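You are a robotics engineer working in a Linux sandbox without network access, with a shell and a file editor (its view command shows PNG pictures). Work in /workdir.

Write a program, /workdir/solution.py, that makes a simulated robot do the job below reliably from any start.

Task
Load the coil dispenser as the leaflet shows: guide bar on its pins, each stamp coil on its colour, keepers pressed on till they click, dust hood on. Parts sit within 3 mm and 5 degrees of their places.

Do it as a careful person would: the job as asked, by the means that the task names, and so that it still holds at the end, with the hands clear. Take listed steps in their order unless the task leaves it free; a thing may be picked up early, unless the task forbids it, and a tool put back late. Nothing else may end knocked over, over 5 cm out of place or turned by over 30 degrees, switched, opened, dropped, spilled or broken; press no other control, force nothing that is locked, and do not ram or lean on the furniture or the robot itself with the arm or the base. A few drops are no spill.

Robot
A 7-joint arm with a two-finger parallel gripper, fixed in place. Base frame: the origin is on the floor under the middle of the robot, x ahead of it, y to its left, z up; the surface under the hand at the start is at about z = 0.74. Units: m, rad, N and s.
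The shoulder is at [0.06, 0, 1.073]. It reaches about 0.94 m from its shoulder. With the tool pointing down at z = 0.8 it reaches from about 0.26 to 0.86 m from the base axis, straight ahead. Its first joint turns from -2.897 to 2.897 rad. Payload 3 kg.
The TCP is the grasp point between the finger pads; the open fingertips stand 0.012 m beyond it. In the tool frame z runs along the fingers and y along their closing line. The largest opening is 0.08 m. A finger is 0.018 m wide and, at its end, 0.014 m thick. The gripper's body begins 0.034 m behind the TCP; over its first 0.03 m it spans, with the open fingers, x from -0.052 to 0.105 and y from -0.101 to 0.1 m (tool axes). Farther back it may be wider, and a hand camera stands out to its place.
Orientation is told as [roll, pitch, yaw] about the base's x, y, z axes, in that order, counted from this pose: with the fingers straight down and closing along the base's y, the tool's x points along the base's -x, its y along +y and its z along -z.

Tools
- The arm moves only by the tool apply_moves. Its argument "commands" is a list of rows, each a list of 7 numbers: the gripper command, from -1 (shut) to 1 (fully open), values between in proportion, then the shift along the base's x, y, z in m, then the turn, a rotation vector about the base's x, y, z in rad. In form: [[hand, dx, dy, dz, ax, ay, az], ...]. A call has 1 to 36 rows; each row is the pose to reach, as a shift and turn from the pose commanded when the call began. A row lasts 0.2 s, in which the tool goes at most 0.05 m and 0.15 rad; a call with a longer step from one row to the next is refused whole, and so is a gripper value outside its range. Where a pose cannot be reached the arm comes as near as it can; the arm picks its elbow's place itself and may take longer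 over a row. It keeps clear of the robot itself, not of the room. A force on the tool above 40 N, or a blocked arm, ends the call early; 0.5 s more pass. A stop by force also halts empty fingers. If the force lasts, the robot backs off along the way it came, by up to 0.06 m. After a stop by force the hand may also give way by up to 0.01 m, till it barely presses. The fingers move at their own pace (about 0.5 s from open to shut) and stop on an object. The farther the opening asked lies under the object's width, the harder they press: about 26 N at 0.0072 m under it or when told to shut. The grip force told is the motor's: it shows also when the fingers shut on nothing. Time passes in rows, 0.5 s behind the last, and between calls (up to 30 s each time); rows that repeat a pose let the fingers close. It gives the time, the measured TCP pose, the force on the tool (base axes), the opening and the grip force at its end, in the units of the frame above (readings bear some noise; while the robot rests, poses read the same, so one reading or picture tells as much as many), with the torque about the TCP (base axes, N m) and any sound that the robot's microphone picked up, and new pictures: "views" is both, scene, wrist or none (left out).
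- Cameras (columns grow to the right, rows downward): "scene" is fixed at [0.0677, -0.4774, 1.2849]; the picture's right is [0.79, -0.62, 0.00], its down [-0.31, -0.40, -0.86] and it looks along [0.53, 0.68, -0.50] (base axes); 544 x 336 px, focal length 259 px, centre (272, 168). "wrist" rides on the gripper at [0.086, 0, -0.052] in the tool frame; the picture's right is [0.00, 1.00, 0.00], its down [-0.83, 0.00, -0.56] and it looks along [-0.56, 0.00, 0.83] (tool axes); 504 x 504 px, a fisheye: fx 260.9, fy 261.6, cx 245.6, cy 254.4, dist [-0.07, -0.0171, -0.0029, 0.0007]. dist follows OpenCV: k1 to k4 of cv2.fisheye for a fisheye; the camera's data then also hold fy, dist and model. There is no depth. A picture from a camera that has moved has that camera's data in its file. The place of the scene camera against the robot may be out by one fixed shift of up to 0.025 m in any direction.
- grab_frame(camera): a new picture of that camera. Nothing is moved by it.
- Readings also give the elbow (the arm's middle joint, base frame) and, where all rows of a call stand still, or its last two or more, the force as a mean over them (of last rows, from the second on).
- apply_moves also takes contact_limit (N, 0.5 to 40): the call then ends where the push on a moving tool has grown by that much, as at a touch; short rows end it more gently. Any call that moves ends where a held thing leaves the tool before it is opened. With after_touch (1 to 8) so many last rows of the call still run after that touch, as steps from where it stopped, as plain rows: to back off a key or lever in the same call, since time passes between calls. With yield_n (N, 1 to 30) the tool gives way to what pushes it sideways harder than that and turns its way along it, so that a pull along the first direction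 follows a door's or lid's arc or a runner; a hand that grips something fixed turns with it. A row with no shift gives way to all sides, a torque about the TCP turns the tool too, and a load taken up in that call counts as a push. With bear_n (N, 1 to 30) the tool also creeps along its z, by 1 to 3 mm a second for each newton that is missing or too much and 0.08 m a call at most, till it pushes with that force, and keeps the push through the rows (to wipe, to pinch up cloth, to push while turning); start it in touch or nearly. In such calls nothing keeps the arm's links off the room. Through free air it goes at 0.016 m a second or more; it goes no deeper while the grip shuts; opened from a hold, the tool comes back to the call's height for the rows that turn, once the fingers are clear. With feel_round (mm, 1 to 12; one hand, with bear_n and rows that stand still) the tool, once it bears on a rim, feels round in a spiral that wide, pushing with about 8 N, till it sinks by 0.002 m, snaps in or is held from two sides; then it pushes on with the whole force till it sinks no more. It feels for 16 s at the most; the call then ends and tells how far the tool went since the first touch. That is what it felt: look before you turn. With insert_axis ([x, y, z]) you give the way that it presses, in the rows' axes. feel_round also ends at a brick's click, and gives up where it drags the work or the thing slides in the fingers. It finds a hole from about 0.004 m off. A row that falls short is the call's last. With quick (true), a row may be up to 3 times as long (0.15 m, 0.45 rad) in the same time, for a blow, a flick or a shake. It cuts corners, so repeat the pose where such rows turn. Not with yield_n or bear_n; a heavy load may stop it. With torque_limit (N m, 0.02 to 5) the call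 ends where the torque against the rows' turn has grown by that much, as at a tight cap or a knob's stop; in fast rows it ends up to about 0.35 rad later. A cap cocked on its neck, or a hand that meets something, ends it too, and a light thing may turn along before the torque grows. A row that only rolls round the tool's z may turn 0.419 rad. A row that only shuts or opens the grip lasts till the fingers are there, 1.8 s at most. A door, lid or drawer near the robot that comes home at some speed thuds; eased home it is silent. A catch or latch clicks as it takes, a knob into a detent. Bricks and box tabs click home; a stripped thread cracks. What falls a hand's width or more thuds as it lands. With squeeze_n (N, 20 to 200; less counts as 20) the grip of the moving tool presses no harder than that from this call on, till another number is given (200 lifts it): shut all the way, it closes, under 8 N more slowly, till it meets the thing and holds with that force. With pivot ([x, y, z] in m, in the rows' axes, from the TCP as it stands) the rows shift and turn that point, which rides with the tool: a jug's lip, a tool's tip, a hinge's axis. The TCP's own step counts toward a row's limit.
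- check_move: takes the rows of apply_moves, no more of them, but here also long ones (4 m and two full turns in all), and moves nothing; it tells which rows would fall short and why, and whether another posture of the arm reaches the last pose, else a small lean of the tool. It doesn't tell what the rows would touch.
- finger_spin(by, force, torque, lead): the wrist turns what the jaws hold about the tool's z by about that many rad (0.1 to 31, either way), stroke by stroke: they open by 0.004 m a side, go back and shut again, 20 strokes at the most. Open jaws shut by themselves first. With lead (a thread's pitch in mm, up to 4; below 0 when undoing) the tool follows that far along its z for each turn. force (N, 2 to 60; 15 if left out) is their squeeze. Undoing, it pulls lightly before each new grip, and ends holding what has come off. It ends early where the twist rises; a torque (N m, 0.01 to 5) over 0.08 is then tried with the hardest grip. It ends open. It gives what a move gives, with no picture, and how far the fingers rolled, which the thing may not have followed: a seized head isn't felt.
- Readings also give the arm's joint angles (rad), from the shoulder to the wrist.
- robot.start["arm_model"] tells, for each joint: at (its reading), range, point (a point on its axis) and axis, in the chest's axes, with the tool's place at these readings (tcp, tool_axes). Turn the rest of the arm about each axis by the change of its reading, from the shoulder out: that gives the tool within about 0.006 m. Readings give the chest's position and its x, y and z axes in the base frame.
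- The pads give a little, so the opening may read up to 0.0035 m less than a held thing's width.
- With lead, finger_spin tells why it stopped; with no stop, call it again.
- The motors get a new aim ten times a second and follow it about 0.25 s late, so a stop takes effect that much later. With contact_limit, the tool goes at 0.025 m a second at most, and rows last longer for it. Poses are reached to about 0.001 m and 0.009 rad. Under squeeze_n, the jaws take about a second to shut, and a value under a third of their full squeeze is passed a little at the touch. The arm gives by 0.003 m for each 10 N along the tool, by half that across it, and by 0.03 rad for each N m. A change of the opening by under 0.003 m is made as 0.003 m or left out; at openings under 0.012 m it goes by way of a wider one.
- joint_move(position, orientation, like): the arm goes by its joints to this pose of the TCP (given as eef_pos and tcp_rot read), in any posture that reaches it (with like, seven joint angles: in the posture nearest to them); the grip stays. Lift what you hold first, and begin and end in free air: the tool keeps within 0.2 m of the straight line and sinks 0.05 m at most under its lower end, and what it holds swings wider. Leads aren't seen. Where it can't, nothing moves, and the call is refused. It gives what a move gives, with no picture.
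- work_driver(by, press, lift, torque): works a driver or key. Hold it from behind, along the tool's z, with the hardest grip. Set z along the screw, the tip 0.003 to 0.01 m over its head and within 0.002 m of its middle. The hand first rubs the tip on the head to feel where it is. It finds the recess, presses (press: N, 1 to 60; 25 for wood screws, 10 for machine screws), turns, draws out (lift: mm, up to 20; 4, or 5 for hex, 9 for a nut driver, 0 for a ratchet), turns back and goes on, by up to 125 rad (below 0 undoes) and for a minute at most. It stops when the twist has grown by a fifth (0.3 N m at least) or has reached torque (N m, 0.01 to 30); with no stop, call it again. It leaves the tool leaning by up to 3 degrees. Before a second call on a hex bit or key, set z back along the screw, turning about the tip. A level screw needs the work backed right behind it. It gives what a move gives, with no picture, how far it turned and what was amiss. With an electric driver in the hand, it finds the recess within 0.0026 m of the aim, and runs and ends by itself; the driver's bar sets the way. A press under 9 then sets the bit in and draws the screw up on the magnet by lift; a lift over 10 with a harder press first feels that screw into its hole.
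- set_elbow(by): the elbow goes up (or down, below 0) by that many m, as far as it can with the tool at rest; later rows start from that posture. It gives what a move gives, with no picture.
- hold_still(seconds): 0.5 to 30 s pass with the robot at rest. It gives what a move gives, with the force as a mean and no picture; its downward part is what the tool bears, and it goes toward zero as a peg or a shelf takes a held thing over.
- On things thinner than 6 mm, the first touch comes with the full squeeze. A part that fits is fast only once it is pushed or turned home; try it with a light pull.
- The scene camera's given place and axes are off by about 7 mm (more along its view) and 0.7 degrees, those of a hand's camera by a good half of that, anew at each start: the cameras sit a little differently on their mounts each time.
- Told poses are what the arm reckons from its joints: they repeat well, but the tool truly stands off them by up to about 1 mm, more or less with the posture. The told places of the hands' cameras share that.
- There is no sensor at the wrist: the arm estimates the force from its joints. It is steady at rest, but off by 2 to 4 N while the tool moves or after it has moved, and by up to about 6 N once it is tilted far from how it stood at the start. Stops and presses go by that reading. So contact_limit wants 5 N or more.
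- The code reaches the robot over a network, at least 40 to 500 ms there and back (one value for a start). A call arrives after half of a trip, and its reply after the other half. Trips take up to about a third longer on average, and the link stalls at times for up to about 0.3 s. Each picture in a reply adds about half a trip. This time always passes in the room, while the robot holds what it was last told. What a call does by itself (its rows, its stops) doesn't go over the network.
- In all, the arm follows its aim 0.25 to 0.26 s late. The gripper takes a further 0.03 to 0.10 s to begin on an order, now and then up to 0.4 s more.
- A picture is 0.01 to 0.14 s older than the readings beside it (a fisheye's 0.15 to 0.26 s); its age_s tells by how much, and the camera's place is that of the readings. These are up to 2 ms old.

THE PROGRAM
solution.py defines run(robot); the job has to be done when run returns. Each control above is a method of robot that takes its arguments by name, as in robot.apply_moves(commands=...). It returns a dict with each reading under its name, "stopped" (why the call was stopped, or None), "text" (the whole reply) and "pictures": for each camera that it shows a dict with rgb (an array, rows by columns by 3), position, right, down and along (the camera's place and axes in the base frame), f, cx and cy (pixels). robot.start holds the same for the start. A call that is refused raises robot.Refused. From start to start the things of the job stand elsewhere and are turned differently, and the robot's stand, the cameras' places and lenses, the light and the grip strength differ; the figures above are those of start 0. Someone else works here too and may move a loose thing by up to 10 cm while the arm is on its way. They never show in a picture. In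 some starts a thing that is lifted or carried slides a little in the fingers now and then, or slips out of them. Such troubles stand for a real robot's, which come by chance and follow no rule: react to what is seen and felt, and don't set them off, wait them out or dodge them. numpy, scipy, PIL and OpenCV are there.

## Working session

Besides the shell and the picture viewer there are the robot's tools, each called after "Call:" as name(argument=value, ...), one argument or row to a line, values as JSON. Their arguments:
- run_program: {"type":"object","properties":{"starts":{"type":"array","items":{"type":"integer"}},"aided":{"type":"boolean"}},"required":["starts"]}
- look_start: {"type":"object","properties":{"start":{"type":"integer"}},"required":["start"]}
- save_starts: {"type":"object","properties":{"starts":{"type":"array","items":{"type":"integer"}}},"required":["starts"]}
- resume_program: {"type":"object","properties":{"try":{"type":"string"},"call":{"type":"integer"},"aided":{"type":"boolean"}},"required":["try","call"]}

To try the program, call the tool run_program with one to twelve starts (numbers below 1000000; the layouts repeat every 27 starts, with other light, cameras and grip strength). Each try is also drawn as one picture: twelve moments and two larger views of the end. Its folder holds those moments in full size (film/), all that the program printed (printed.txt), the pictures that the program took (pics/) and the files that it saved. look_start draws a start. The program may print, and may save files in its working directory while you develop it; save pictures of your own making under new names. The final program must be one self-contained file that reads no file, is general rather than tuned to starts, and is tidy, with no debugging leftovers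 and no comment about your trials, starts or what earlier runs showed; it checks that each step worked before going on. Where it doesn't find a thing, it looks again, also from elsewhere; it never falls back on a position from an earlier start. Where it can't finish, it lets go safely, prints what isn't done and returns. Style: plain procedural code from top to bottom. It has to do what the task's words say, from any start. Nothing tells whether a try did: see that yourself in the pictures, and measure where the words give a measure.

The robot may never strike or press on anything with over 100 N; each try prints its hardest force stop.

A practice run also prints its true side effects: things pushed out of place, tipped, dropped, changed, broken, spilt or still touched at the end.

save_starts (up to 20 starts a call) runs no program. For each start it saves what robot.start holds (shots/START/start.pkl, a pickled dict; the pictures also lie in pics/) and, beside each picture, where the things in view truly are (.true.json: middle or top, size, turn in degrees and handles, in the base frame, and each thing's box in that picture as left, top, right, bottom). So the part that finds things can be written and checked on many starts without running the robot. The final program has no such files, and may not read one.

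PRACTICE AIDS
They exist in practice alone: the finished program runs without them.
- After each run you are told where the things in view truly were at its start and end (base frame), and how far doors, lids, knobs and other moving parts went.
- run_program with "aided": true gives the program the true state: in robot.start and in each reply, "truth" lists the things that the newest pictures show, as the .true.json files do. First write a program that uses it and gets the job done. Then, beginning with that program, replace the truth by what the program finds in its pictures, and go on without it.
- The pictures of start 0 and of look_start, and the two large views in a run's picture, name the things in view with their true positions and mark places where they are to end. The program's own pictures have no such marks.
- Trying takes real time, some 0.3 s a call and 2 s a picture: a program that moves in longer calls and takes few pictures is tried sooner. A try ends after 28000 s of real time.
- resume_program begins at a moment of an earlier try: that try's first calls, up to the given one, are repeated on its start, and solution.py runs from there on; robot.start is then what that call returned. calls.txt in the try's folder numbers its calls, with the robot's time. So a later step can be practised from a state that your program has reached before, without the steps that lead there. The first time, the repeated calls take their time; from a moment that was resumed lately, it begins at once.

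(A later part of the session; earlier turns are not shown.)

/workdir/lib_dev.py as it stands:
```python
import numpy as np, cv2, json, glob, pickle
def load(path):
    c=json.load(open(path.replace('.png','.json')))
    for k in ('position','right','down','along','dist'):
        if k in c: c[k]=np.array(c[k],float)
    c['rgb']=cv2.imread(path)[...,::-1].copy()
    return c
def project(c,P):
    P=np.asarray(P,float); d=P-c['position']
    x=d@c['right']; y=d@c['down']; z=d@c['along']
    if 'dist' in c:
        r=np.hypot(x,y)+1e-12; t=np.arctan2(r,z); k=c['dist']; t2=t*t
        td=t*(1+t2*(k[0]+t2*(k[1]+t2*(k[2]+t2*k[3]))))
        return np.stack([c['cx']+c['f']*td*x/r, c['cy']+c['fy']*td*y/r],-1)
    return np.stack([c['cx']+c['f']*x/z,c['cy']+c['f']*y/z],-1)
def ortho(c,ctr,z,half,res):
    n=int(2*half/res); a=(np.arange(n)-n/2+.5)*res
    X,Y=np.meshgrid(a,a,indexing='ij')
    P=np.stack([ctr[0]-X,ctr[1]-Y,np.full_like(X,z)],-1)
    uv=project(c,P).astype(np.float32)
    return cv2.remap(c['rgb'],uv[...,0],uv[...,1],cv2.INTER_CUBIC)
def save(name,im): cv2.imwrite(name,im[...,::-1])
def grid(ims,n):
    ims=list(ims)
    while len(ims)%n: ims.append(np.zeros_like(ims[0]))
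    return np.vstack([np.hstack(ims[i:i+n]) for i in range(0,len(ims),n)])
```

Call:
run_program(
  starts=[0],
  aided=true,
)

```text
start 0: the program ran to its end; ended at 177 s after 91 calls; force stops 2, the hardest at 40 N; side effects: none; picture: runs/008_start0/film.png
truly, at the start (base frame, m): coil dispenser base middle [0.581, -0.037, 0.766], turned -98.0 degrees; guide bar middle [0.491, 0.135, 0.745], turned -14.0 degrees; dust hood middle [0.528, -0.229, 0.774], turned 161.0 degrees; red stamp coil middle [0.73, 0.271, 0.752], turned 146.0 degrees; blue stamp coil middle [0.681, -0.061, 0.752], turned 15.0 degrees; green stamp coil middle [0.777, 0.032, 0.752], turned -135.0 degrees; coil keeper middle [0.6, 0.27, 0.746], turned -58.0 degrees; coil keeper middle [0.712, 0.1, 0.746], turned 112.0 degrees
truly, at the end (base frame, m): coil dispenser base middle [0.581, -0.037, 0.766], turned -98.0 degrees; guide bar middle [0.558, -0.033, 0.763], turned 82.0 degrees; dust hood middle [0.581, -0.037, 0.786], turned -99.0 degrees; red stamp coil middle [0.597, 0.02, 0.771], turned -152.0 degrees; blue stamp coil middle [0.589, -0.038, 0.771], turned 102.0 degrees; green stamp coil middle [0.581, -0.095, 0.771], turned -55.0 degrees; coil keeper middle [0.597, 0.02, 0.789], turned 3.0 degrees; coil keeper middle [0.589, -0.038, 0.789], turned -174.0 degrees; coil keeper middle [0.838, 0.238, 0.746], turned 116.0 degrees; dispenser leaflet middle [0.93, -0.04, 0.873], turned -91.0 degrees; star type middle [0.605, -0.38, 0.752], turned -86.0 degrees; letter l type middle [0.665, -0.38, 0.752], turned 88.0 degrees; figure nine type middle [0.725, -0.38, 0.752], turned -85.0 degrees; figure four type middle [0.785, -0.38, 0.752], turned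 -95.0 degrees; letter r type middle [0.605, -0.445, 0.752], turned 88.0 degrees; figure seven type middle [0.665, -0.445, 0.752], turned 90.0 degrees
.019  0.7991] F [0.1, 0.5, 0.5] w 0.021 26.4 stopped in row 8: the force on the tool changed by as much as was asked; the commanded pose now lies on the row's line, as far along as the tool got {}
keeper press 8 [0.5975 0.0192 0.7989] F [0.8, 0.4, 7.6] w 0.021 26.6 None {}
keeper press 14 [0.5978 0.019  0.7976] F [-2.8, -2.2, 15.6] w 0.021 26.0 None {'heard': 'snap'}
keeper press 20 [0.5976 0.0193 0.7951] F [-4.0, -0.6, 19.1] w 0.021 26.0 None {}
keeper press 26 [0.5976 0.0193 0.7951] F [-7.2, -0.7, 27.5] w 0.021 25.7 None {}
2 keepers
keeper held [0.711  0.1002 0.7523] F [-0.5, 0.4, 0.5] w 0.021 25.8 None {}
keeper up [0.7124 0.0997 0.8499] F [-0.7, -0.8, 0.2] w 0.021 26.0 None {}
keeper over [ 0.5889 -0.0384  0.8101] F [0.3, -0.3, 1.9] w 0.021 25.9 None {}
keeper touch [ 0.5889 -0.0388  0.7965] F [-1.3, 0.4, 1.6] w 0.021 26.8 stopped in row 10: the force on the tool changed by as much as was asked; the commanded pose now lies on the row's line, as far along as the tool got {}
keeper press 8 [ 0.5892 -0.0388  0.7963] F [-2.7, -0.4, 8.8] w 0.021 26.0 None {}
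keeper press 14 [ 0.5888 -0.0393  0.7954] F [-5.3, -1.9, 13.2] w 0.021 26.3 None {'heard': 'snap'}
keeper press 20 [ 0.5888 -0.0392  0.7952] F [-7.8, -2.2, 19.6] w 0.021 26.4 None {}
keeper press 26 [ 0.5888 -0.0392  0.7952] F [-9.3, -2.5, 25.4] w 0.021 25.5 None {}
1 keepers
keeper held [0.8295 0.2359 0.787 ] F [-0.1, 0.3, 0.5] w 0.0 20.5 None {}
keeper up [0.8291 0.2358 0.8818] F [0.3, 0.0, -0.1] w 0.0 20.4 None {}
keeper over [ 0.5721 -0.0974  0.8426] F [-0.6, -0.4, 1.6] w 0.0 20.5 None {}
keeper touch [ 0.5724 -0.0977  0.8228] F [-0.3, -0.6, 2.4] w 0.0 20.5 None {}
keeper press 8 [ 0.5726 -0.0975  0.8071] F [-0.4, -0.1, 1.4] w 0.0 20.5 None {}
keeper press 14 [ 0.5724 -0.0969  0.8041] F [-4.3, 1.5, 14.6] w 0.0 20.3 None {}
keeper press 20 [ 0.5725 -0.0969  0.8041] F [-7.5, 2.0, 21.7] w 0.0 19.9 None {}
keeper press 26 [ 0.5726 -0.0969  0.8041] F [-9.3, 2.6, 27.0] w 0.0 19.7 None {}
hood held [ 0.5281 -0.2302  0.8025] F [-1.7, 0.3, 2.5] w 0.0375 0.2 stopped in row 1: the force on the tool passed its limit at 40 N (the readings are from after the stop); the commanded pose is now the measured one {}
hood up [ 0.5276 -0.2298  0.889 ] F [-1.1, 0.4, -1.3] w 0.0215 25.6 None {}
hood over [ 0.5809 -0.0371  0.89  ] F [-0.3, -0.2, 0.2] w 0.0215 26.5 None {}
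hood mid [ 0.5809 -0.0377  0.8317] F [0.3, -0.4, 0.6] w 0.0215 26.2 None {}
hood down [ 0.5813 -0.0371  0.815 ] F [-1.0, 0.3, 3.3] w 0.0215 26.2 None {}
```

```bash
cd /workdir; head -24 runs/008_start0/printed.txt | cut -c1-200; tail -30 runs/008_start0/calls.txt | cut -c1-200; sed -n 1,60p runs/008_start0/texts.txt | cut -c1-400 | grep -v -e '^joint' -e '^elbow' -e '^chest' | head -50
```

```text
bar held [0.5178 0.1283 0.7544] F [-1.4, 0.2, 1.8] w 0.0112 26.4 None {}
bar up [0.5179 0.128  0.8298] F [-0.3, -0.5, -0.1] w 0.0112 25.9 None {}
bar over [ 0.5613 -0.006   0.7903] F [-0.3, 0.2, 1.0] w 0.0112 25.7 None {}
bar down [ 0.5616 -0.0061  0.7722] F [-0.1, -0.3, 3.5] w 0.0112 26.1 None {}
bar open [ 0.5614 -0.006   0.7706] F [-1.5, 0.2, 0.9] w 0.0222 0.0 None {}
red held [0.7297 0.271  0.7638] F [-1.1, 0.1, 1.1] w 0.0432 25.9 None {}
red up [0.7301 0.2703 0.8502] F [-0.9, -0.1, 0.2] w 0.0432 26.1 None {}
red over [0.5964 0.019  0.8198] F [0.3, 0.2, 1.2] w 0.0432 26.2 None {}
red down [0.5976 0.019  0.7816] F [-1.3, 0.5, 3.0] w 0.0432 26.0 None {}
blue held [ 0.6812 -0.0616  0.7639] F [-1.6, -1.3, 1.1] w 0.0428 26.0 None {}
blue up [ 0.681  -0.0614  0.85  ] F [0.0, 0.7, 0.8] w 0.0428 25.9 None {}
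blue over [ 0.5887 -0.0378  0.8202] F [0.0, -0.5, 0.1] w 0.0428 26.0 None {}
blue down [ 0.5892 -0.0383  0.7814] F [-0.5, -0.7, 1.7] w 0.0428 26.0 stopped in row 10: the force on the tool changed by as much as was asked; the commanded pose now lies on the row's line, as far al
green held [0.777  0.0315 0.7641] F [-0.3, 0.6, 0.3] w 0.0423 25.9 None {}
green up [0.777  0.0315 0.8502] F [-1.6, 0.4, -0.5] w 0.0423 25.9 None {}
green over [ 0.5807 -0.0956  0.8199] F [-0.8, 0.8, 0.7] w 0.0423 25.9 None {}
green down [ 0.5814 -0.0955  0.7821] F [-0.5, 0.3, 0.7] w 0.0423 26.4 stopped in row 10: the force on the tool changed by as much as was asked; the commanded pose now lies on the row's line, as far al
3 keepers
keeper held [0.5994 0.2701 0.7545] F [-0.1, -0.6, 1.0] w 0.021 25.6 None {}
keeper up [0.5994 0.2698 0.8494] F [-0.8, 0.5, -1.4] w 0.021 26.1 None {}
keeper over [0.5966 0.0192 0.8112] F [0.4, -0.3, 1.2] w 0.021 26.2 None {}
keeper touch [0.5975 0.019  0.7991] F [0.1, 0.5, 0.5] w 0.021 26.4 stopped in row 8: the force on the tool changed by as much as was asked; the commanded pose now lies on the row's line, as far along 
keeper press 8 [0.5975 0.0192 0.7989] F [0.8, 0.4, 7.6] w 0.021 26.6 None {}
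keeper press 14 [0.5978 0.019  0.7976] F [-2.8, -2.2, 15.6] w 0.021 26.0 None {'heard': 'snap'}
62 117.0 s apply_moves
63 119.3 s apply_moves
64 121.7 s apply_moves
65 124.0 s apply_moves
66 125.8 s apply_moves
67 126.9 s apply_moves
68 129.7 s apply_moves
69 132.7 s apply_moves
70 134.0 s apply_moves
71 135.8 s apply_moves
72 137.2 s apply_moves
73 140.3 s apply_moves
74 141.3 s apply_moves
75 144.2 s apply_moves
76 146.6 s apply_moves
77 148.9 s apply_moves
78 151.3 s apply_moves
79 153.6 s apply_moves
80 156.0 s apply_moves
81 157.1 s apply_moves
82 160.3 s apply_moves
83 161.7 s apply_moves
84 163.0 s apply_moves
85 163.8 s apply_moves
86 165.2 s apply_moves
87 168.8 s apply_moves
88 171.9 s apply_moves
89 173.5 s apply_moves
90 175.5 s apply_moves
91 176.8 s apply_moves
bar down
clock: 16.9
eef_pos: [0.5616, -0.0061, 0.7722]
tcp_rot: [0.0, -0.002, 1.426]
contact_force: [-0.1, -0.3, 3.5]
torque: [-0.12, 0.17, -0.05]
width: 0.0112
gripper_force: 26.1

red down
clock: 33.3
eef_pos: [0.5976, 0.019, 0.7816]
tcp_rot: [0.0, 0.002, 1.427]
contact_force: [-1.3, 0.5, 3.0]
torque: [0.0, 0.01, 0.02]
width: 0.0432
gripper_force: 26.0

blue down
clock: 51.0
eef_pos: [0.5892, -0.0383, 0.7814]
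tcp_rot: [0.002, 0.0, 1.434]
contact_force: [-0.5, -0.7, 1.7]
torque: [0.12, 0.03, -0.02]
width: 0.0428
gripper_force: 26.0
stopped in row 10: the force on the tool changed by as much as was asked; the commanded pose now lies on the row's line, as far along as the tool got

green down
clock: 68.4
eef_pos: [0.5814, -0.0955, 0.7821]
tcp_rot: [0.002, 0.0, 1.43]
contact_force: [-0.5, 0.3, 0.7]
torque: [0.04, 0.1, -0.01]
width: 0.0423
gripper_force: 26.4
stopped in row 10: the force on the tool changed by as much as was asked; the commanded pose now lies on the row's line, as far along as the tool got

keeper touch
clock: 86.5
```

View /workdir/runs/008_start0/film.png

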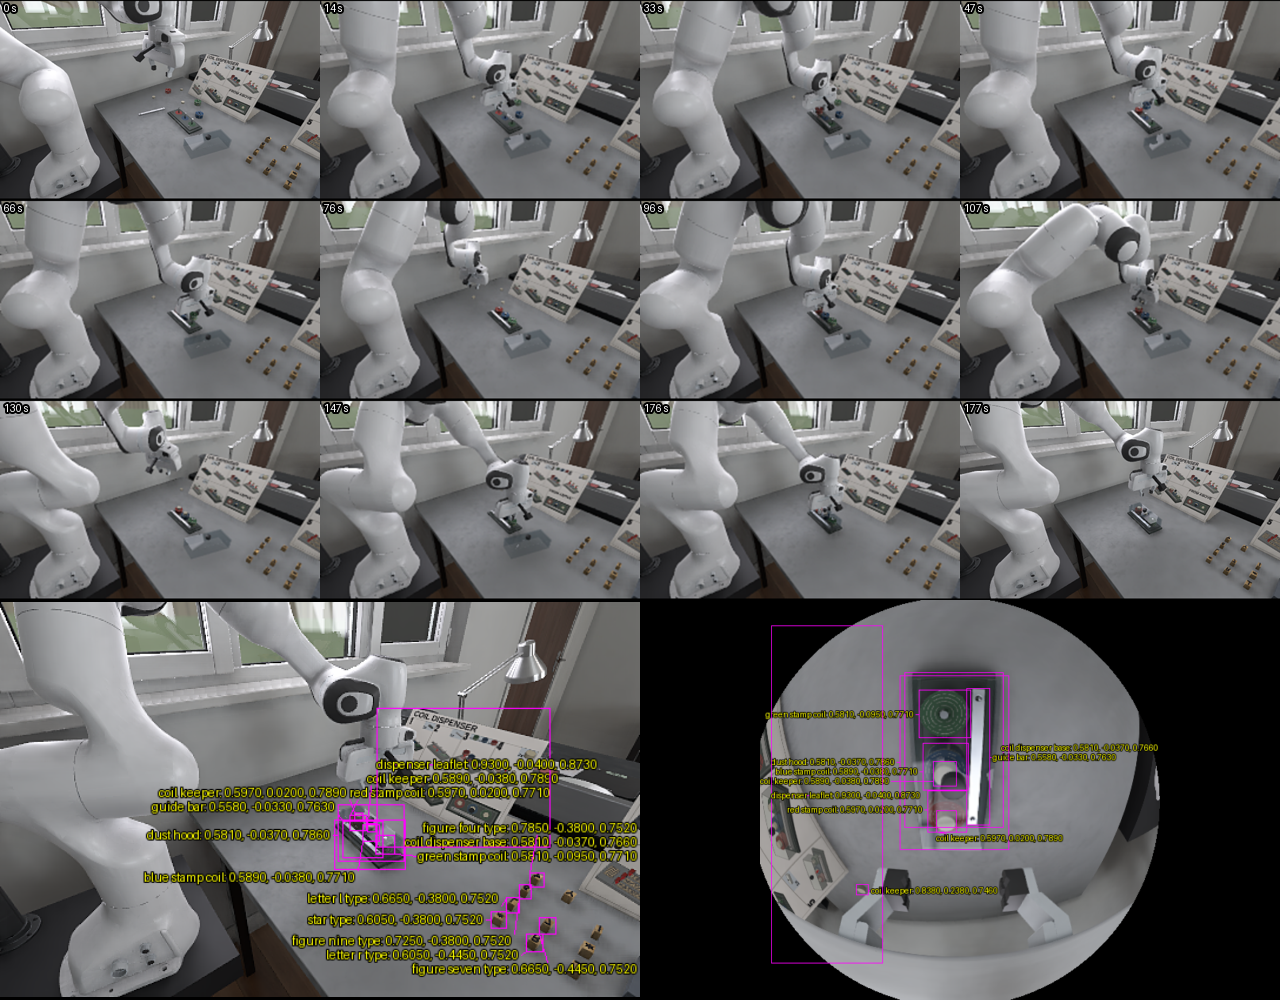

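```bash
cd /workdir
OMP_NUM_THREADS=1 python3 -c "
import pickle,cv2,numpy as np
from lib_dev import *
L=pickle.load(open('runs/008_start0/log.pkl','rb'))
print([(i,r['tag']) for i,r in enumerate(L)])
ims=[]
for r in L:
    if r['tag'] in ('bar held','bar over','red over','green down','keeper over','hood over'):
        im=np.clip(r['pictures']['wrist']['rgb']*1.3,0,255).astype(np.uint8).copy(); cv2.putText(im,r['tag'],(5,20),0,0.6,(255,255,0)); ims.append(im)
save('v/a.png',grid(ims[:5]+ims[-1:],3))
"
```

```text
[(0, ''), (1, ''), (2, ''), (3, 'bar held'), (4, 'bar up'), (5, ''), (6, 'bar over'), (7, 'bar down'), (8, ''), (9, ''), (10, 'red held'), (11, 'red over'), (12, 'red down'), (13, ''), (14, ''), (15, 'blue held'), (16, 'blue over'), (17, 'blue down'), (18, ''), (19, ''), (20, 'green held'), (21, 'green over'), (22, 'green down'), (23, ''), (24, ''), (25, ''), (26, 'keeper held'), (27, 'keeper over'), (28, 'keeper touch'), (29, ''), (30, ''), (31, ''), (32, 'keeper held'), (33, 'keeper over'), (34, 'keeper touch'), (35, ''), (36, ''), (37, ''), (38, 'keeper held'), (39, 'keeper over'), (40, 'keeper touch'), (41, ''), (42, ''), (43, 'hood held'), (44, 'hood up'), (45, 'hood over'), (46, 'hood mid'), (47, 'hood down'), (48, '')]
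```

View /workdir/v/a.png

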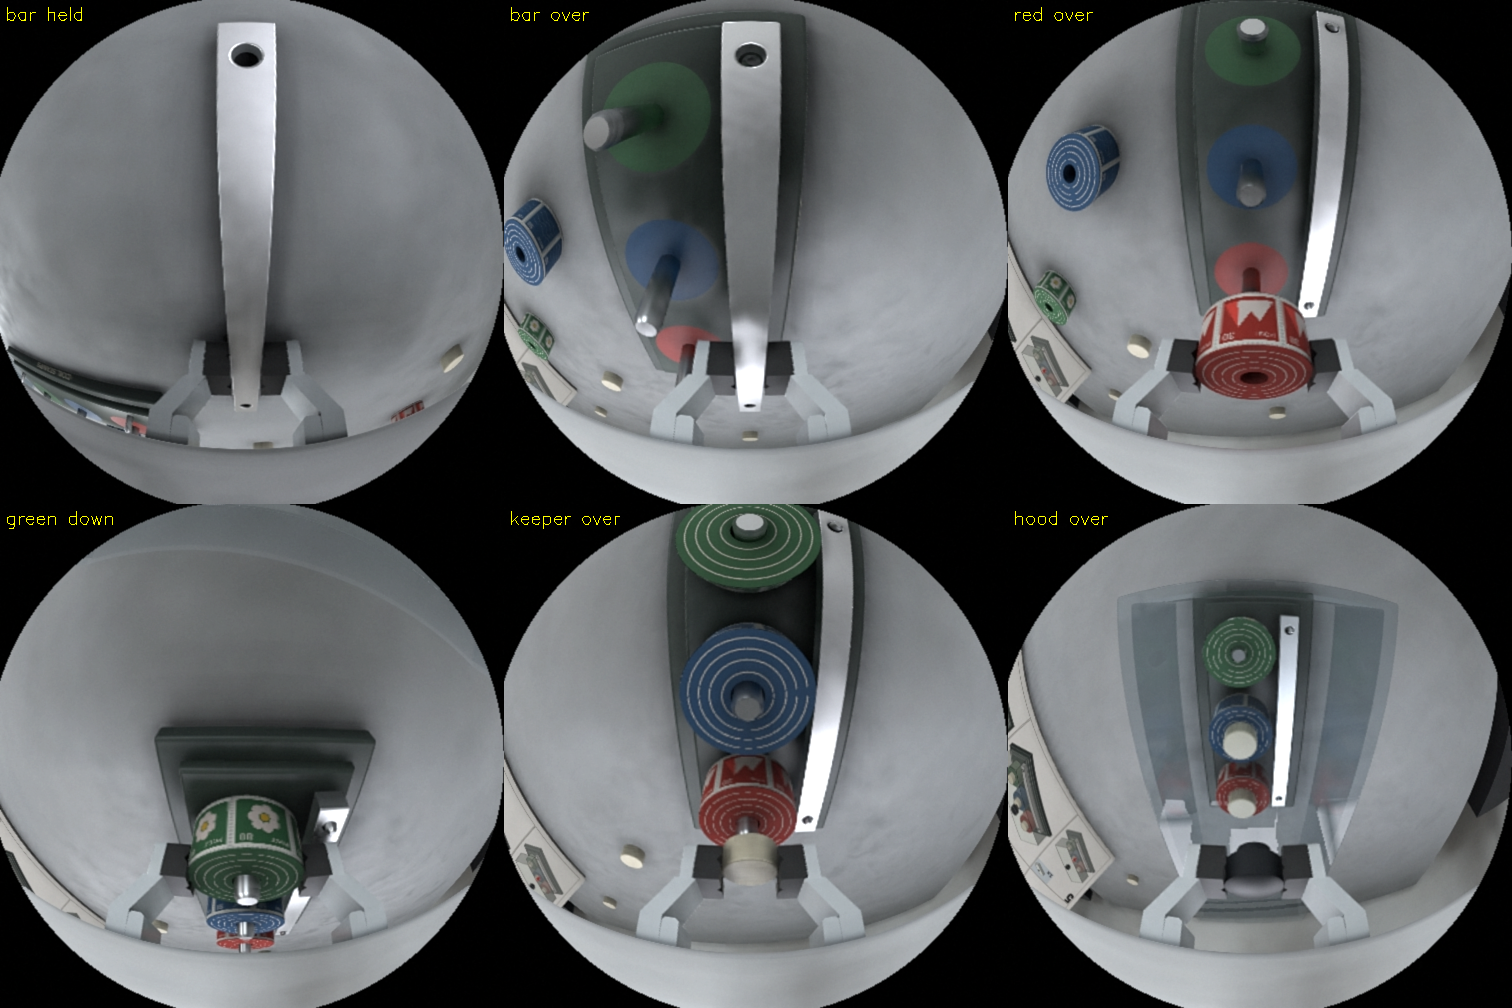

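```bash
cd /workdir; df -h . | tail -1; cp solution.py exp_aided1.py; ls runs/008_start0/pics | head -5; cat > solution.py <<'EOF'
import numpy as np, pickle
from scipy.spatial.transform import Rotation as Rot
S = {}
LOG = []
def rz(a): return Rot.from_rotvec([0,0,a]).as_matrix()
def rot(r): return Rot.from_euler('xyz', r).as_matrix()
def goto(robot, p, R, views='wrist', hold=2, tag=''):
    p0, Rc = S['p'], S['R']
    dp = np.array(p) - p0; rv = Rot.from_matrix(R @ Rc.T).as_rotvec()
    n = int(max(1, np.ceil(np.linalg.norm(dp) / 0.04), np.ceil(np.linalg.norm(rv) / 0.13)))
    rows = [[1, *(dp * k / n), *(rv * k / n)] for k in range(1, n + 1)]
    rows += [rows[-1]] * hold
    r = robot.apply_moves(commands=[[float(v) for v in x] for x in rows], views=views)
    S['p'], S['R'] = np.array(p), R
    if r['stopped']: print(tag, r['stopped'])
    r['tag'] = tag
    if views != 'none': LOG.append(r)
    for t in r.get('truth', []) or []: S[t['name']] = t
    return r
def run(robot):
    S['p'], S['R'] = np.array(robot.start['eef_pos']), rot(robot.start['tcp_rot'])
    for t in robot.start['truth']: S[t['name']] = t
    c = np.array(S['coil dispenser base']['centre']); az = np.arctan2(c[1], c[0]); u = np.array([np.cos(az), np.sin(az), 0])
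    goto(robot, 0.42 * u + [0, 0, S['p'][2]], S['R'], views='none', hold=0)
    for d in (0.7, 0, -0.7):
        goto(robot, 0.48 * u + [0, 0, 1.0], rot([0, -0.3, az + d]), tag='hub', views='both' if d == 0 else 'wrist')
    for d in (-0.9, 0, 0.9):
        goto(robot, 0.60 * u + [0, 0, 0.96], rot([0, -0.15, az + d]), tag='near')
    for d, z in ((1.3, 0.88), (0, 0.88), (-1.3, 0.88), (-1.3, 0.84), (0, 0.84), (1.3, 0.84)):
        c = S['coil dispenser base']['centre']
        goto(robot, [c[0], c[1], z], rot([0, 0, az + d]), tag='base')
    pickle.dump(LOG, open('log.pkl', 'wb'))
EOF
```

```text
/dev/vda        252G  1.6G   80G   2% /
000_scene.json
000_scene.png
000_wrist.json
000_wrist.png
001_wrist.json
```

Call:
run_program(
  starts=[0,1,2,3,4,5,6,7,8],
  aided=true,
)

```text
start 0: the program ran to its end; ended at 30 s after 13 calls; force stops 0; side effects: none; picture: runs/009_start0/film.png
truly, at the start (base frame, m): coil dispenser base middle [0.581, -0.037, 0.766], turned -98.0 degrees; guide bar middle [0.491, 0.135, 0.745], turned -14.0 degrees; dust hood middle [0.528, -0.229, 0.774], turned 161.0 degrees; red stamp coil middle [0.73, 0.271, 0.752], turned 146.0 degrees; blue stamp coil middle [0.681, -0.061, 0.752], turned 15.0 degrees; green stamp coil middle [0.777, 0.032, 0.752], turned -135.0 degrees; coil keeper middle [0.6, 0.27, 0.746], turned -58.0 degrees; coil keeper middle [0.712, 0.1, 0.746], turned 112.0 degrees
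truly, at the end (base frame, m): coil dispenser base middle [0.581, -0.037, 0.766], turned -98.0 degrees; guide bar middle [0.491, 0.135, 0.745], turned -14.0 degrees; dust hood middle [0.528, -0.229, 0.774], turned 161.0 degrees; red stamp coil middle [0.73, 0.271, 0.752], turned 146.0 degrees; blue stamp coil middle [0.681, -0.061, 0.752], turned 15.0 degrees; green stamp coil middle [0.777, 0.032, 0.752], turned -135.0 degrees; coil keeper middle [0.6, 0.27, 0.746], turned -58.0 degrees; coil keeper middle [0.712, 0.1, 0.746], turned 112.0 degrees; coil keeper middle [0.838, 0.238, 0.746], turned 116.0 degrees; dispenser leaflet middle [0.93, -0.04, 0.873], turned -91.0 degrees; star type middle [0.605, -0.38, 0.752], turned -86.0 degrees; letter l type middle [0.665, -0.38, 0.752], turned 88.0 degrees; figure nine type middle [0.725, -0.38, 0.752], turned -85.0 degrees; figure four type middle [0.785, -0.38, 0.752], turned -95.0 degrees; letter r type middle [0.605, -0.445, 0.752], turned 88.0 degrees; figure seven type middle [0.665, -0.445, 0.752], turned 90.0 degrees

start 1: the program ran to its end; ended at 35 s after 13 calls; force stops 0; side effects: none; picture: runs/009_start1/film.png
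truly, at the start (base frame, m): coil dispenser base middle [0.464, 0.348, 0.766], turned -133.0 degrees; guide bar middle [0.679, 0.4, 0.745], turned 179.0 degrees; dust hood middle [0.693, 0.233, 0.774], turned 39.0 degrees; red stamp coil middle [0.403, 0.726, 0.752], turned 97.0 degrees; blue stamp coil middle [0.378, 0.401, 0.752], turned -144.0 degrees; green stamp coil middle [0.417, 0.546, 0.752], turned -56.0 degrees; coil keeper middle [0.619, 0.482, 0.746], turned -136.0 degrees; coil keeper middle [0.441, 0.64, 0.746], turned 12.0 degrees; coil keeper middle [0.502, 0.651, 0.746], turned -44.0 degrees
truly, at the end (base frame, m): coil dispenser base middle [0.464, 0.348, 0.766], turned -133.0 degrees; guide bar middle [0.679, 0.4, 0.745], turned 179.0 degrees; dust hood middle [0.693, 0.233, 0.774], turned 39.0 degrees; red stamp coil middle [0.403, 0.726, 0.752], turned 97.0 degrees; blue stamp coil middle [0.378, 0.401, 0.752], turned -144.0 degrees; green stamp coil middle [0.417, 0.546, 0.752], turned -56.0 degrees; coil keeper middle [0.619, 0.482, 0.746], turned -136.0 degrees; coil keeper middle [0.441, 0.64, 0.746], turned 12.0 degrees; coil keeper middle [0.502, 0.651, 0.746], turned -44.0 degrees; dispenser leaflet middle [0.784, 0.582, 0.873], turned -44.0 degrees; star type middle [0.803, 0.124, 0.752], turned -41.0 degrees; letter l type middle [0.845, 0.166, 0.752], turned 133.0 degrees

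start 2: the program ran to its end; ended at 36 s after 13 calls; force stops 0; side effects: none; picture: runs/009_start2/film.png
truly, at the start (base frame, m): coil dispenser base middle [0.558, 0.448, 0.766], turned -44.0 degrees; guide bar middle [0.46, 0.354, 0.745], turned -12.0 degrees; dust hood middle [0.687, 0.235, 0.774], turned -131.0 degrees; red stamp coil middle [0.349, 0.54, 0.752], turned 97.0 degrees; blue stamp coil middle [0.419, 0.607, 0.752], turned 119.0 degrees; green stamp coil middle [0.347, 0.667, 0.752], turned -28.0 degrees; coil keeper middle [0.414, 0.507, 0.746], turned -13.0 degrees; coil keeper middle [0.568, 0.55, 0.746], turned 16.0 degrees; coil keeper middle [0.371, 0.452, 0.746], turned 60.0 degrees
truly, at the end (base frame, m): coil dispenser base middle [0.558, 0.448, 0.766], turned -44.0 degrees; guide bar middle [0.46, 0.354, 0.745], turned -12.0 degrees; dust hood middle [0.687, 0.235, 0.774], turned -131.0 degrees; red stamp coil middle [0.349, 0.54, 0.752], turned 97.0 degrees; blue stamp coil middle [0.419, 0.607, 0.752], turned 119.0 degrees; green stamp coil middle [0.347, 0.667, 0.752], turned -28.0 degrees; coil keeper middle [0.414, 0.507, 0.746], turned -13.0 degrees; coil keeper middle [0.568, 0.55, 0.746], turned 16.0 degrees; coil keeper middle [0.371, 0.452, 0.746], turned 60.0 degrees; dispenser leaflet middle [0.752, 0.611, 0.873], turned -49.0 degrees; letter l type middle [0.81, 0.202, 0.752], turned 133.0 degrees; star type middle [0.767, 0.159, 0.752], turned -41.0 degrees; figure nine type middle [0.852, 0.244, 0.752], turned -40.0 degrees; figure four type middle [0.894, 0.286, 0.752], turned -50.0 degrees; figure seven type middle [0.856, 0.156, 0.752], turned 135.0 degrees; letter r type middle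 [0.813, 0.113, 0.752], turned 133.0 degrees

start 3: the program ran to its end; ended at 33 s after 13 calls; force stops 0; side effects: none; picture: runs/009_start3/film.png
truly, at the start (base frame, m): coil dispenser base middle [0.69, -0.058, 0.766], turned -74.0 degrees; guide bar middle [0.792, -0.079, 0.745], turned 84.0 degrees; dust hood middle [0.713, -0.301, 0.774], turned -91.0 degrees; red stamp coil middle [0.578, -0.13, 0.752], turned -94.0 degrees; blue stamp coil middle [0.651, 0.256, 0.752], turned -11.0 degrees; green stamp coil middle [0.693, 0.18, 0.752], turned 102.0 degrees; coil keeper middle [0.591, -0.04, 0.746], turned 41.0 degrees; coil keeper middle [0.719, 0.262, 0.746], turned -46.0 degrees; coil keeper middle [0.826, 0.213, 0.746], turned -113.0 degrees
truly, at the end (base frame, m): coil dispenser base middle [0.69, -0.058, 0.766], turned -74.0 degrees; guide bar middle [0.792, -0.079, 0.745], turned 84.0 degrees; dust hood middle [0.713, -0.301, 0.774], turned -91.0 degrees; red stamp coil middle [0.578, -0.13, 0.752], turned -94.0 degrees; blue stamp coil middle [0.651, 0.256, 0.752], turned -11.0 degrees; green stamp coil middle [0.693, 0.18, 0.752], turned 102.0 degrees; coil keeper middle [0.591, -0.04, 0.746], turned 41.0 degrees; coil keeper middle [0.719, 0.262, 0.746], turned -46.0 degrees; coil keeper middle [0.826, 0.213, 0.746], turned -113.0 degrees; dispenser leaflet middle [0.934, -0.08, 0.873], turned -90.0 degrees

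start 4: the program ran to its end; ended at 39 s after 13 calls; force stops 0; side effects: none; picture: runs/009_start4/film.png
truly, at the start (base frame, m): coil dispenser base middle [0.502, 0.317, 0.766], turned -167.0 degrees; guide bar middle [0.629, 0.461, 0.745], turned -42.0 degrees; dust hood middle [0.722, 0.248, 0.774], turned 15.0 degrees; red stamp coil middle [0.504, 0.558, 0.752], turned 149.0 degrees; blue stamp coil middle [0.46, 0.779, 0.752], turned 175.0 degrees; green stamp coil middle [0.367, 0.469, 0.752], turned -121.0 degrees; coil keeper middle [0.677, 0.506, 0.746], turned 37.0 degrees; coil keeper middle [0.437, 0.579, 0.746], turned -128.0 degrees; coil keeper middle [0.45, 0.643, 0.746], turned 21.0 degrees
truly, at the end (base frame, m): coil dispenser base middle [0.502, 0.317, 0.766], turned -167.0 degrees; guide bar middle [0.629, 0.461, 0.745], turned -42.0 degrees; dust hood middle [0.722, 0.248, 0.774], turned 15.0 degrees; red stamp coil middle [0.504, 0.558, 0.752], turned 149.0 degrees; blue stamp coil middle [0.46, 0.779, 0.752], turned 175.0 degrees; green stamp coil middle [0.367, 0.469, 0.752], turned -121.0 degrees; coil keeper middle [0.677, 0.506, 0.746], turned 37.0 degrees; coil keeper middle [0.437, 0.579, 0.746], turned -128.0 degrees; coil keeper middle [0.45, 0.643, 0.746], turned 21.0 degrees; letter l type middle [0.845, 0.166, 0.752], turned 133.0 degrees; dispenser leaflet middle [0.788, 0.604, 0.873], turned -45.0 degrees; figure nine type middle [0.887, 0.209, 0.752], turned -40.0 degrees; figure four type middle [0.93, 0.251, 0.752], turned -50.0 degrees

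start 5: the program ran to its end; ended at 40 s after 13 calls; force stops 0; side effects: none; picture: runs/009_start5/film.png
truly, at the start (base frame, m): coil dispenser base middle [0.587, -0.003, 0.766], turned 34.0 degrees; guide bar middle [0.751, 0.046, 0.745], turned 85.0 degrees; dust hood middle [0.62, -0.235, 0.774], turned 7.0 degrees; red stamp coil middle [0.712, 0.17, 0.752], turned -103.0 degrees; blue stamp coil middle [0.519, 0.304, 0.752], turned 105.0 degrees; green stamp coil middle [0.514, 0.144, 0.752], turned -57.0 degrees; coil keeper middle [0.632, 0.153, 0.746], turned 79.0 degrees; coil keeper middle [0.748, 0.333, 0.746], turned -113.0 degrees; coil keeper middle [0.841, 0.328, 0.746], turned 77.0 degrees
truly, at the end (base frame, m): coil dispenser base middle [0.587, -0.003, 0.766], turned 34.0 degrees; guide bar middle [0.751, 0.046, 0.745], turned 85.0 degrees; dust hood middle [0.62, -0.235, 0.774], turned 7.0 degrees; red stamp coil middle [0.712, 0.17, 0.752], turned -103.0 degrees; blue stamp coil middle [0.519, 0.304, 0.752], turned 105.0 degrees; green stamp coil middle [0.514, 0.144, 0.752], turned -57.0 degrees; coil keeper middle [0.632, 0.153, 0.746], turned 79.0 degrees; coil keeper middle [0.748, 0.333, 0.746], turned -113.0 degrees; coil keeper middle [0.841, 0.328, 0.746], turned 77.0 degrees; dispenser leaflet middle [0.922, -0.046, 0.873], turned -91.0 degrees; star type middle [0.605, -0.33, 0.752], turned -86.0 degrees; letter l type middle [0.665, -0.33, 0.752], turned 88.0 degrees; figure nine type middle [0.725, -0.33, 0.752], turned -85.0 degrees; figure four type middle [0.785, -0.33, 0.752], turned -95.0 degrees; letter r type middle [0.605, -0.395, 0.752], turned 88.0 degrees; figure seven type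 middle [0.665, -0.395, 0.752], turned 90.0 degrees

start 6: the program ran to its end; ended at 32 s after 13 calls; force stops 0; side effects: none; picture: runs/009_start6/film.png
truly, at the start (base frame, m): coil dispenser base middle [0.684, 0.009, 0.766], turned -100.0 degrees; guide bar middle [0.788, 0.01, 0.745], turned -86.0 degrees; dust hood middle [0.663, -0.196, 0.774], turned 149.0 degrees; red stamp coil middle [0.694, 0.368, 0.752], turned 23.0 degrees; blue stamp coil middle [0.862, 0.326, 0.752], turned -149.0 degrees; green stamp coil middle [0.569, 0.258, 0.752], turned 106.0 degrees; coil keeper middle [0.7, 0.171, 0.746], turned 79.0 degrees; coil keeper middle [0.531, 0.163, 0.746], turned 71.0 degrees; coil keeper middle [0.725, 0.254, 0.746], turned 40.0 degrees
truly, at the end (base frame, m): coil dispenser base middle [0.614, 0.05, 0.766], turned -100.0 degrees; guide bar middle [0.788, 0.01, 0.745], turned -86.0 degrees; dust hood middle [0.663, -0.196, 0.774], turned 149.0 degrees; red stamp coil middle [0.694, 0.368, 0.752], turned 23.0 degrees; blue stamp coil middle [0.862, 0.326, 0.752], turned -149.0 degrees; green stamp coil middle [0.569, 0.258, 0.752], turned 106.0 degrees; coil keeper middle [0.7, 0.171, 0.746], turned 79.0 degrees; coil keeper middle [0.531, 0.163, 0.746], turned 71.0 degrees; coil keeper middle [0.725, 0.254, 0.746], turned 40.0 degrees; dispenser leaflet middle [0.934, 0.02, 0.873], turned -90.0 degrees

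start 7: the program ran to its end; ended at 31 s after 13 calls; force stops 0; side effects: none; picture: runs/009_start7/film.png
truly, at the start (base frame, m): coil dispenser base middle [0.654, -0.095, 0.766], turned -94.0 degrees; guide bar middle [0.753, -0.061, 0.745], turned -107.0 degrees; dust hood middle [0.613, -0.285, 0.774], turned -165.0 degrees; red stamp coil middle [0.759, 0.092, 0.752], turned 155.0 degrees; blue stamp coil middle [0.501, 0.105, 0.752], turned -49.0 degrees; green stamp coil middle [0.478, -0.068, 0.752], turned 109.0 degrees; coil keeper middle [0.916, 0.219, 0.746], turned -100.0 degrees; coil keeper middle [0.565, -0.135, 0.746], turned -143.0 degrees; coil keeper middle [0.697, 0.179, 0.746], turned 43.0 degrees; star type middle [0.605, -0.43, 0.752], turned -86.0 degrees; letter r type middle [0.605, -0.495, 0.752], turned 88.0 degrees; letter l type middle [0.665, -0.43, 0.752], turned 88.0 degrees
truly, at the end (base frame, m): coil dispenser base middle [0.654, -0.095, 0.766], turned -94.0 degrees; guide bar middle [0.753, -0.061, 0.745], turned -107.0 degrees; dust hood middle [0.613, -0.285, 0.774], turned -165.0 degrees; red stamp coil middle [0.759, 0.092, 0.752], turned 155.0 degrees; blue stamp coil middle [0.501, 0.105, 0.752], turned -49.0 degrees; green stamp coil middle [0.478, -0.068, 0.752], turned 109.0 degrees; coil keeper middle [0.565, -0.135, 0.746], turned -143.0 degrees; coil keeper middle [0.697, 0.179, 0.746], turned 43.0 degrees; dispenser leaflet middle [0.907, -0.079, 0.873], turned -89.0 degrees; letter l type middle [0.665, -0.43, 0.752], turned 88.0 degrees; star type middle [0.605, -0.43, 0.752], turned -86.0 degrees; figure nine type middle [0.725, -0.43, 0.752], turned -85.0 degrees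; figure four type middle [0.785, -0.43, 0.752], turned -95.0 degrees

start 8: the program ran to its end; ended at 32 s after 13 calls; force stops 0; side effects: none; picture: runs/009_start8/film.png
truly, at the start (base frame, m): coil dispenser base middle [0.6, -0.105, 0.766], turned 175.0 degrees; guide bar middle [0.781, -0.034, 0.745], turned 76.0 degrees; dust hood middle [0.701, -0.246, 0.774], turned -5.0 degrees; red stamp coil middle [0.602, 0.022, 0.752], turned -179.0 degrees; blue stamp coil middle [0.606, 0.189, 0.752], turned -173.0 degrees; green stamp coil middle [0.876, 0.269, 0.752], turned -127.0 degrees; coil keeper middle [0.792, 0.287, 0.746], turned 114.0 degrees; coil keeper middle [0.608, 0.098, 0.746], turned -148.0 degrees; coil keeper middle [0.704, 0.101, 0.746], turned -108.0 degrees; star type middle [0.605, -0.38, 0.752], turned -86.0 degrees; letter r type middle [0.605, -0.445, 0.752], turned 88.0 degrees; letter l type middle [0.665, -0.38, 0.752], turned 88.0 degrees; figure seven type middle [0.665, -0.445, 0.752], turned 90.0 degrees
truly, at the end (base frame, m): coil dispenser base middle [0.6, -0.105, 0.766], turned 175.0 degrees; guide bar middle [0.781, -0.034, 0.745], turned 76.0 degrees; dust hood middle [0.701, -0.246, 0.774], turned -5.0 degrees; red stamp coil middle [0.602, 0.022, 0.752], turned -179.0 degrees; blue stamp coil middle [0.606, 0.189, 0.752], turned -173.0 degrees; green stamp coil middle [0.876, 0.269, 0.752], turned -127.0 degrees; coil keeper middle [0.792, 0.287, 0.746], turned 114.0 degrees; coil keeper middle [0.608, 0.098, 0.746], turned -148.0 degrees; coil keeper middle [0.704, 0.101, 0.746], turned -108.0 degrees; star type middle [0.605, -0.38, 0.752], turned -86.0 degrees; letter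 l type middle [0.665, -0.38, 0.752], turned 88.0 degrees; figure nine type middle [0.725, -0.38, 0.752], turned -85.0 degrees; dispenser leaflet middle [0.934, -0.03, 0.873], turned -90.0 degrees; figure four type middle [0.785, -0.38, 0.752], turned -95.0 degrees; letter y type middle [0.785, -0.445, 0.752], turned 87.0 degrees
```

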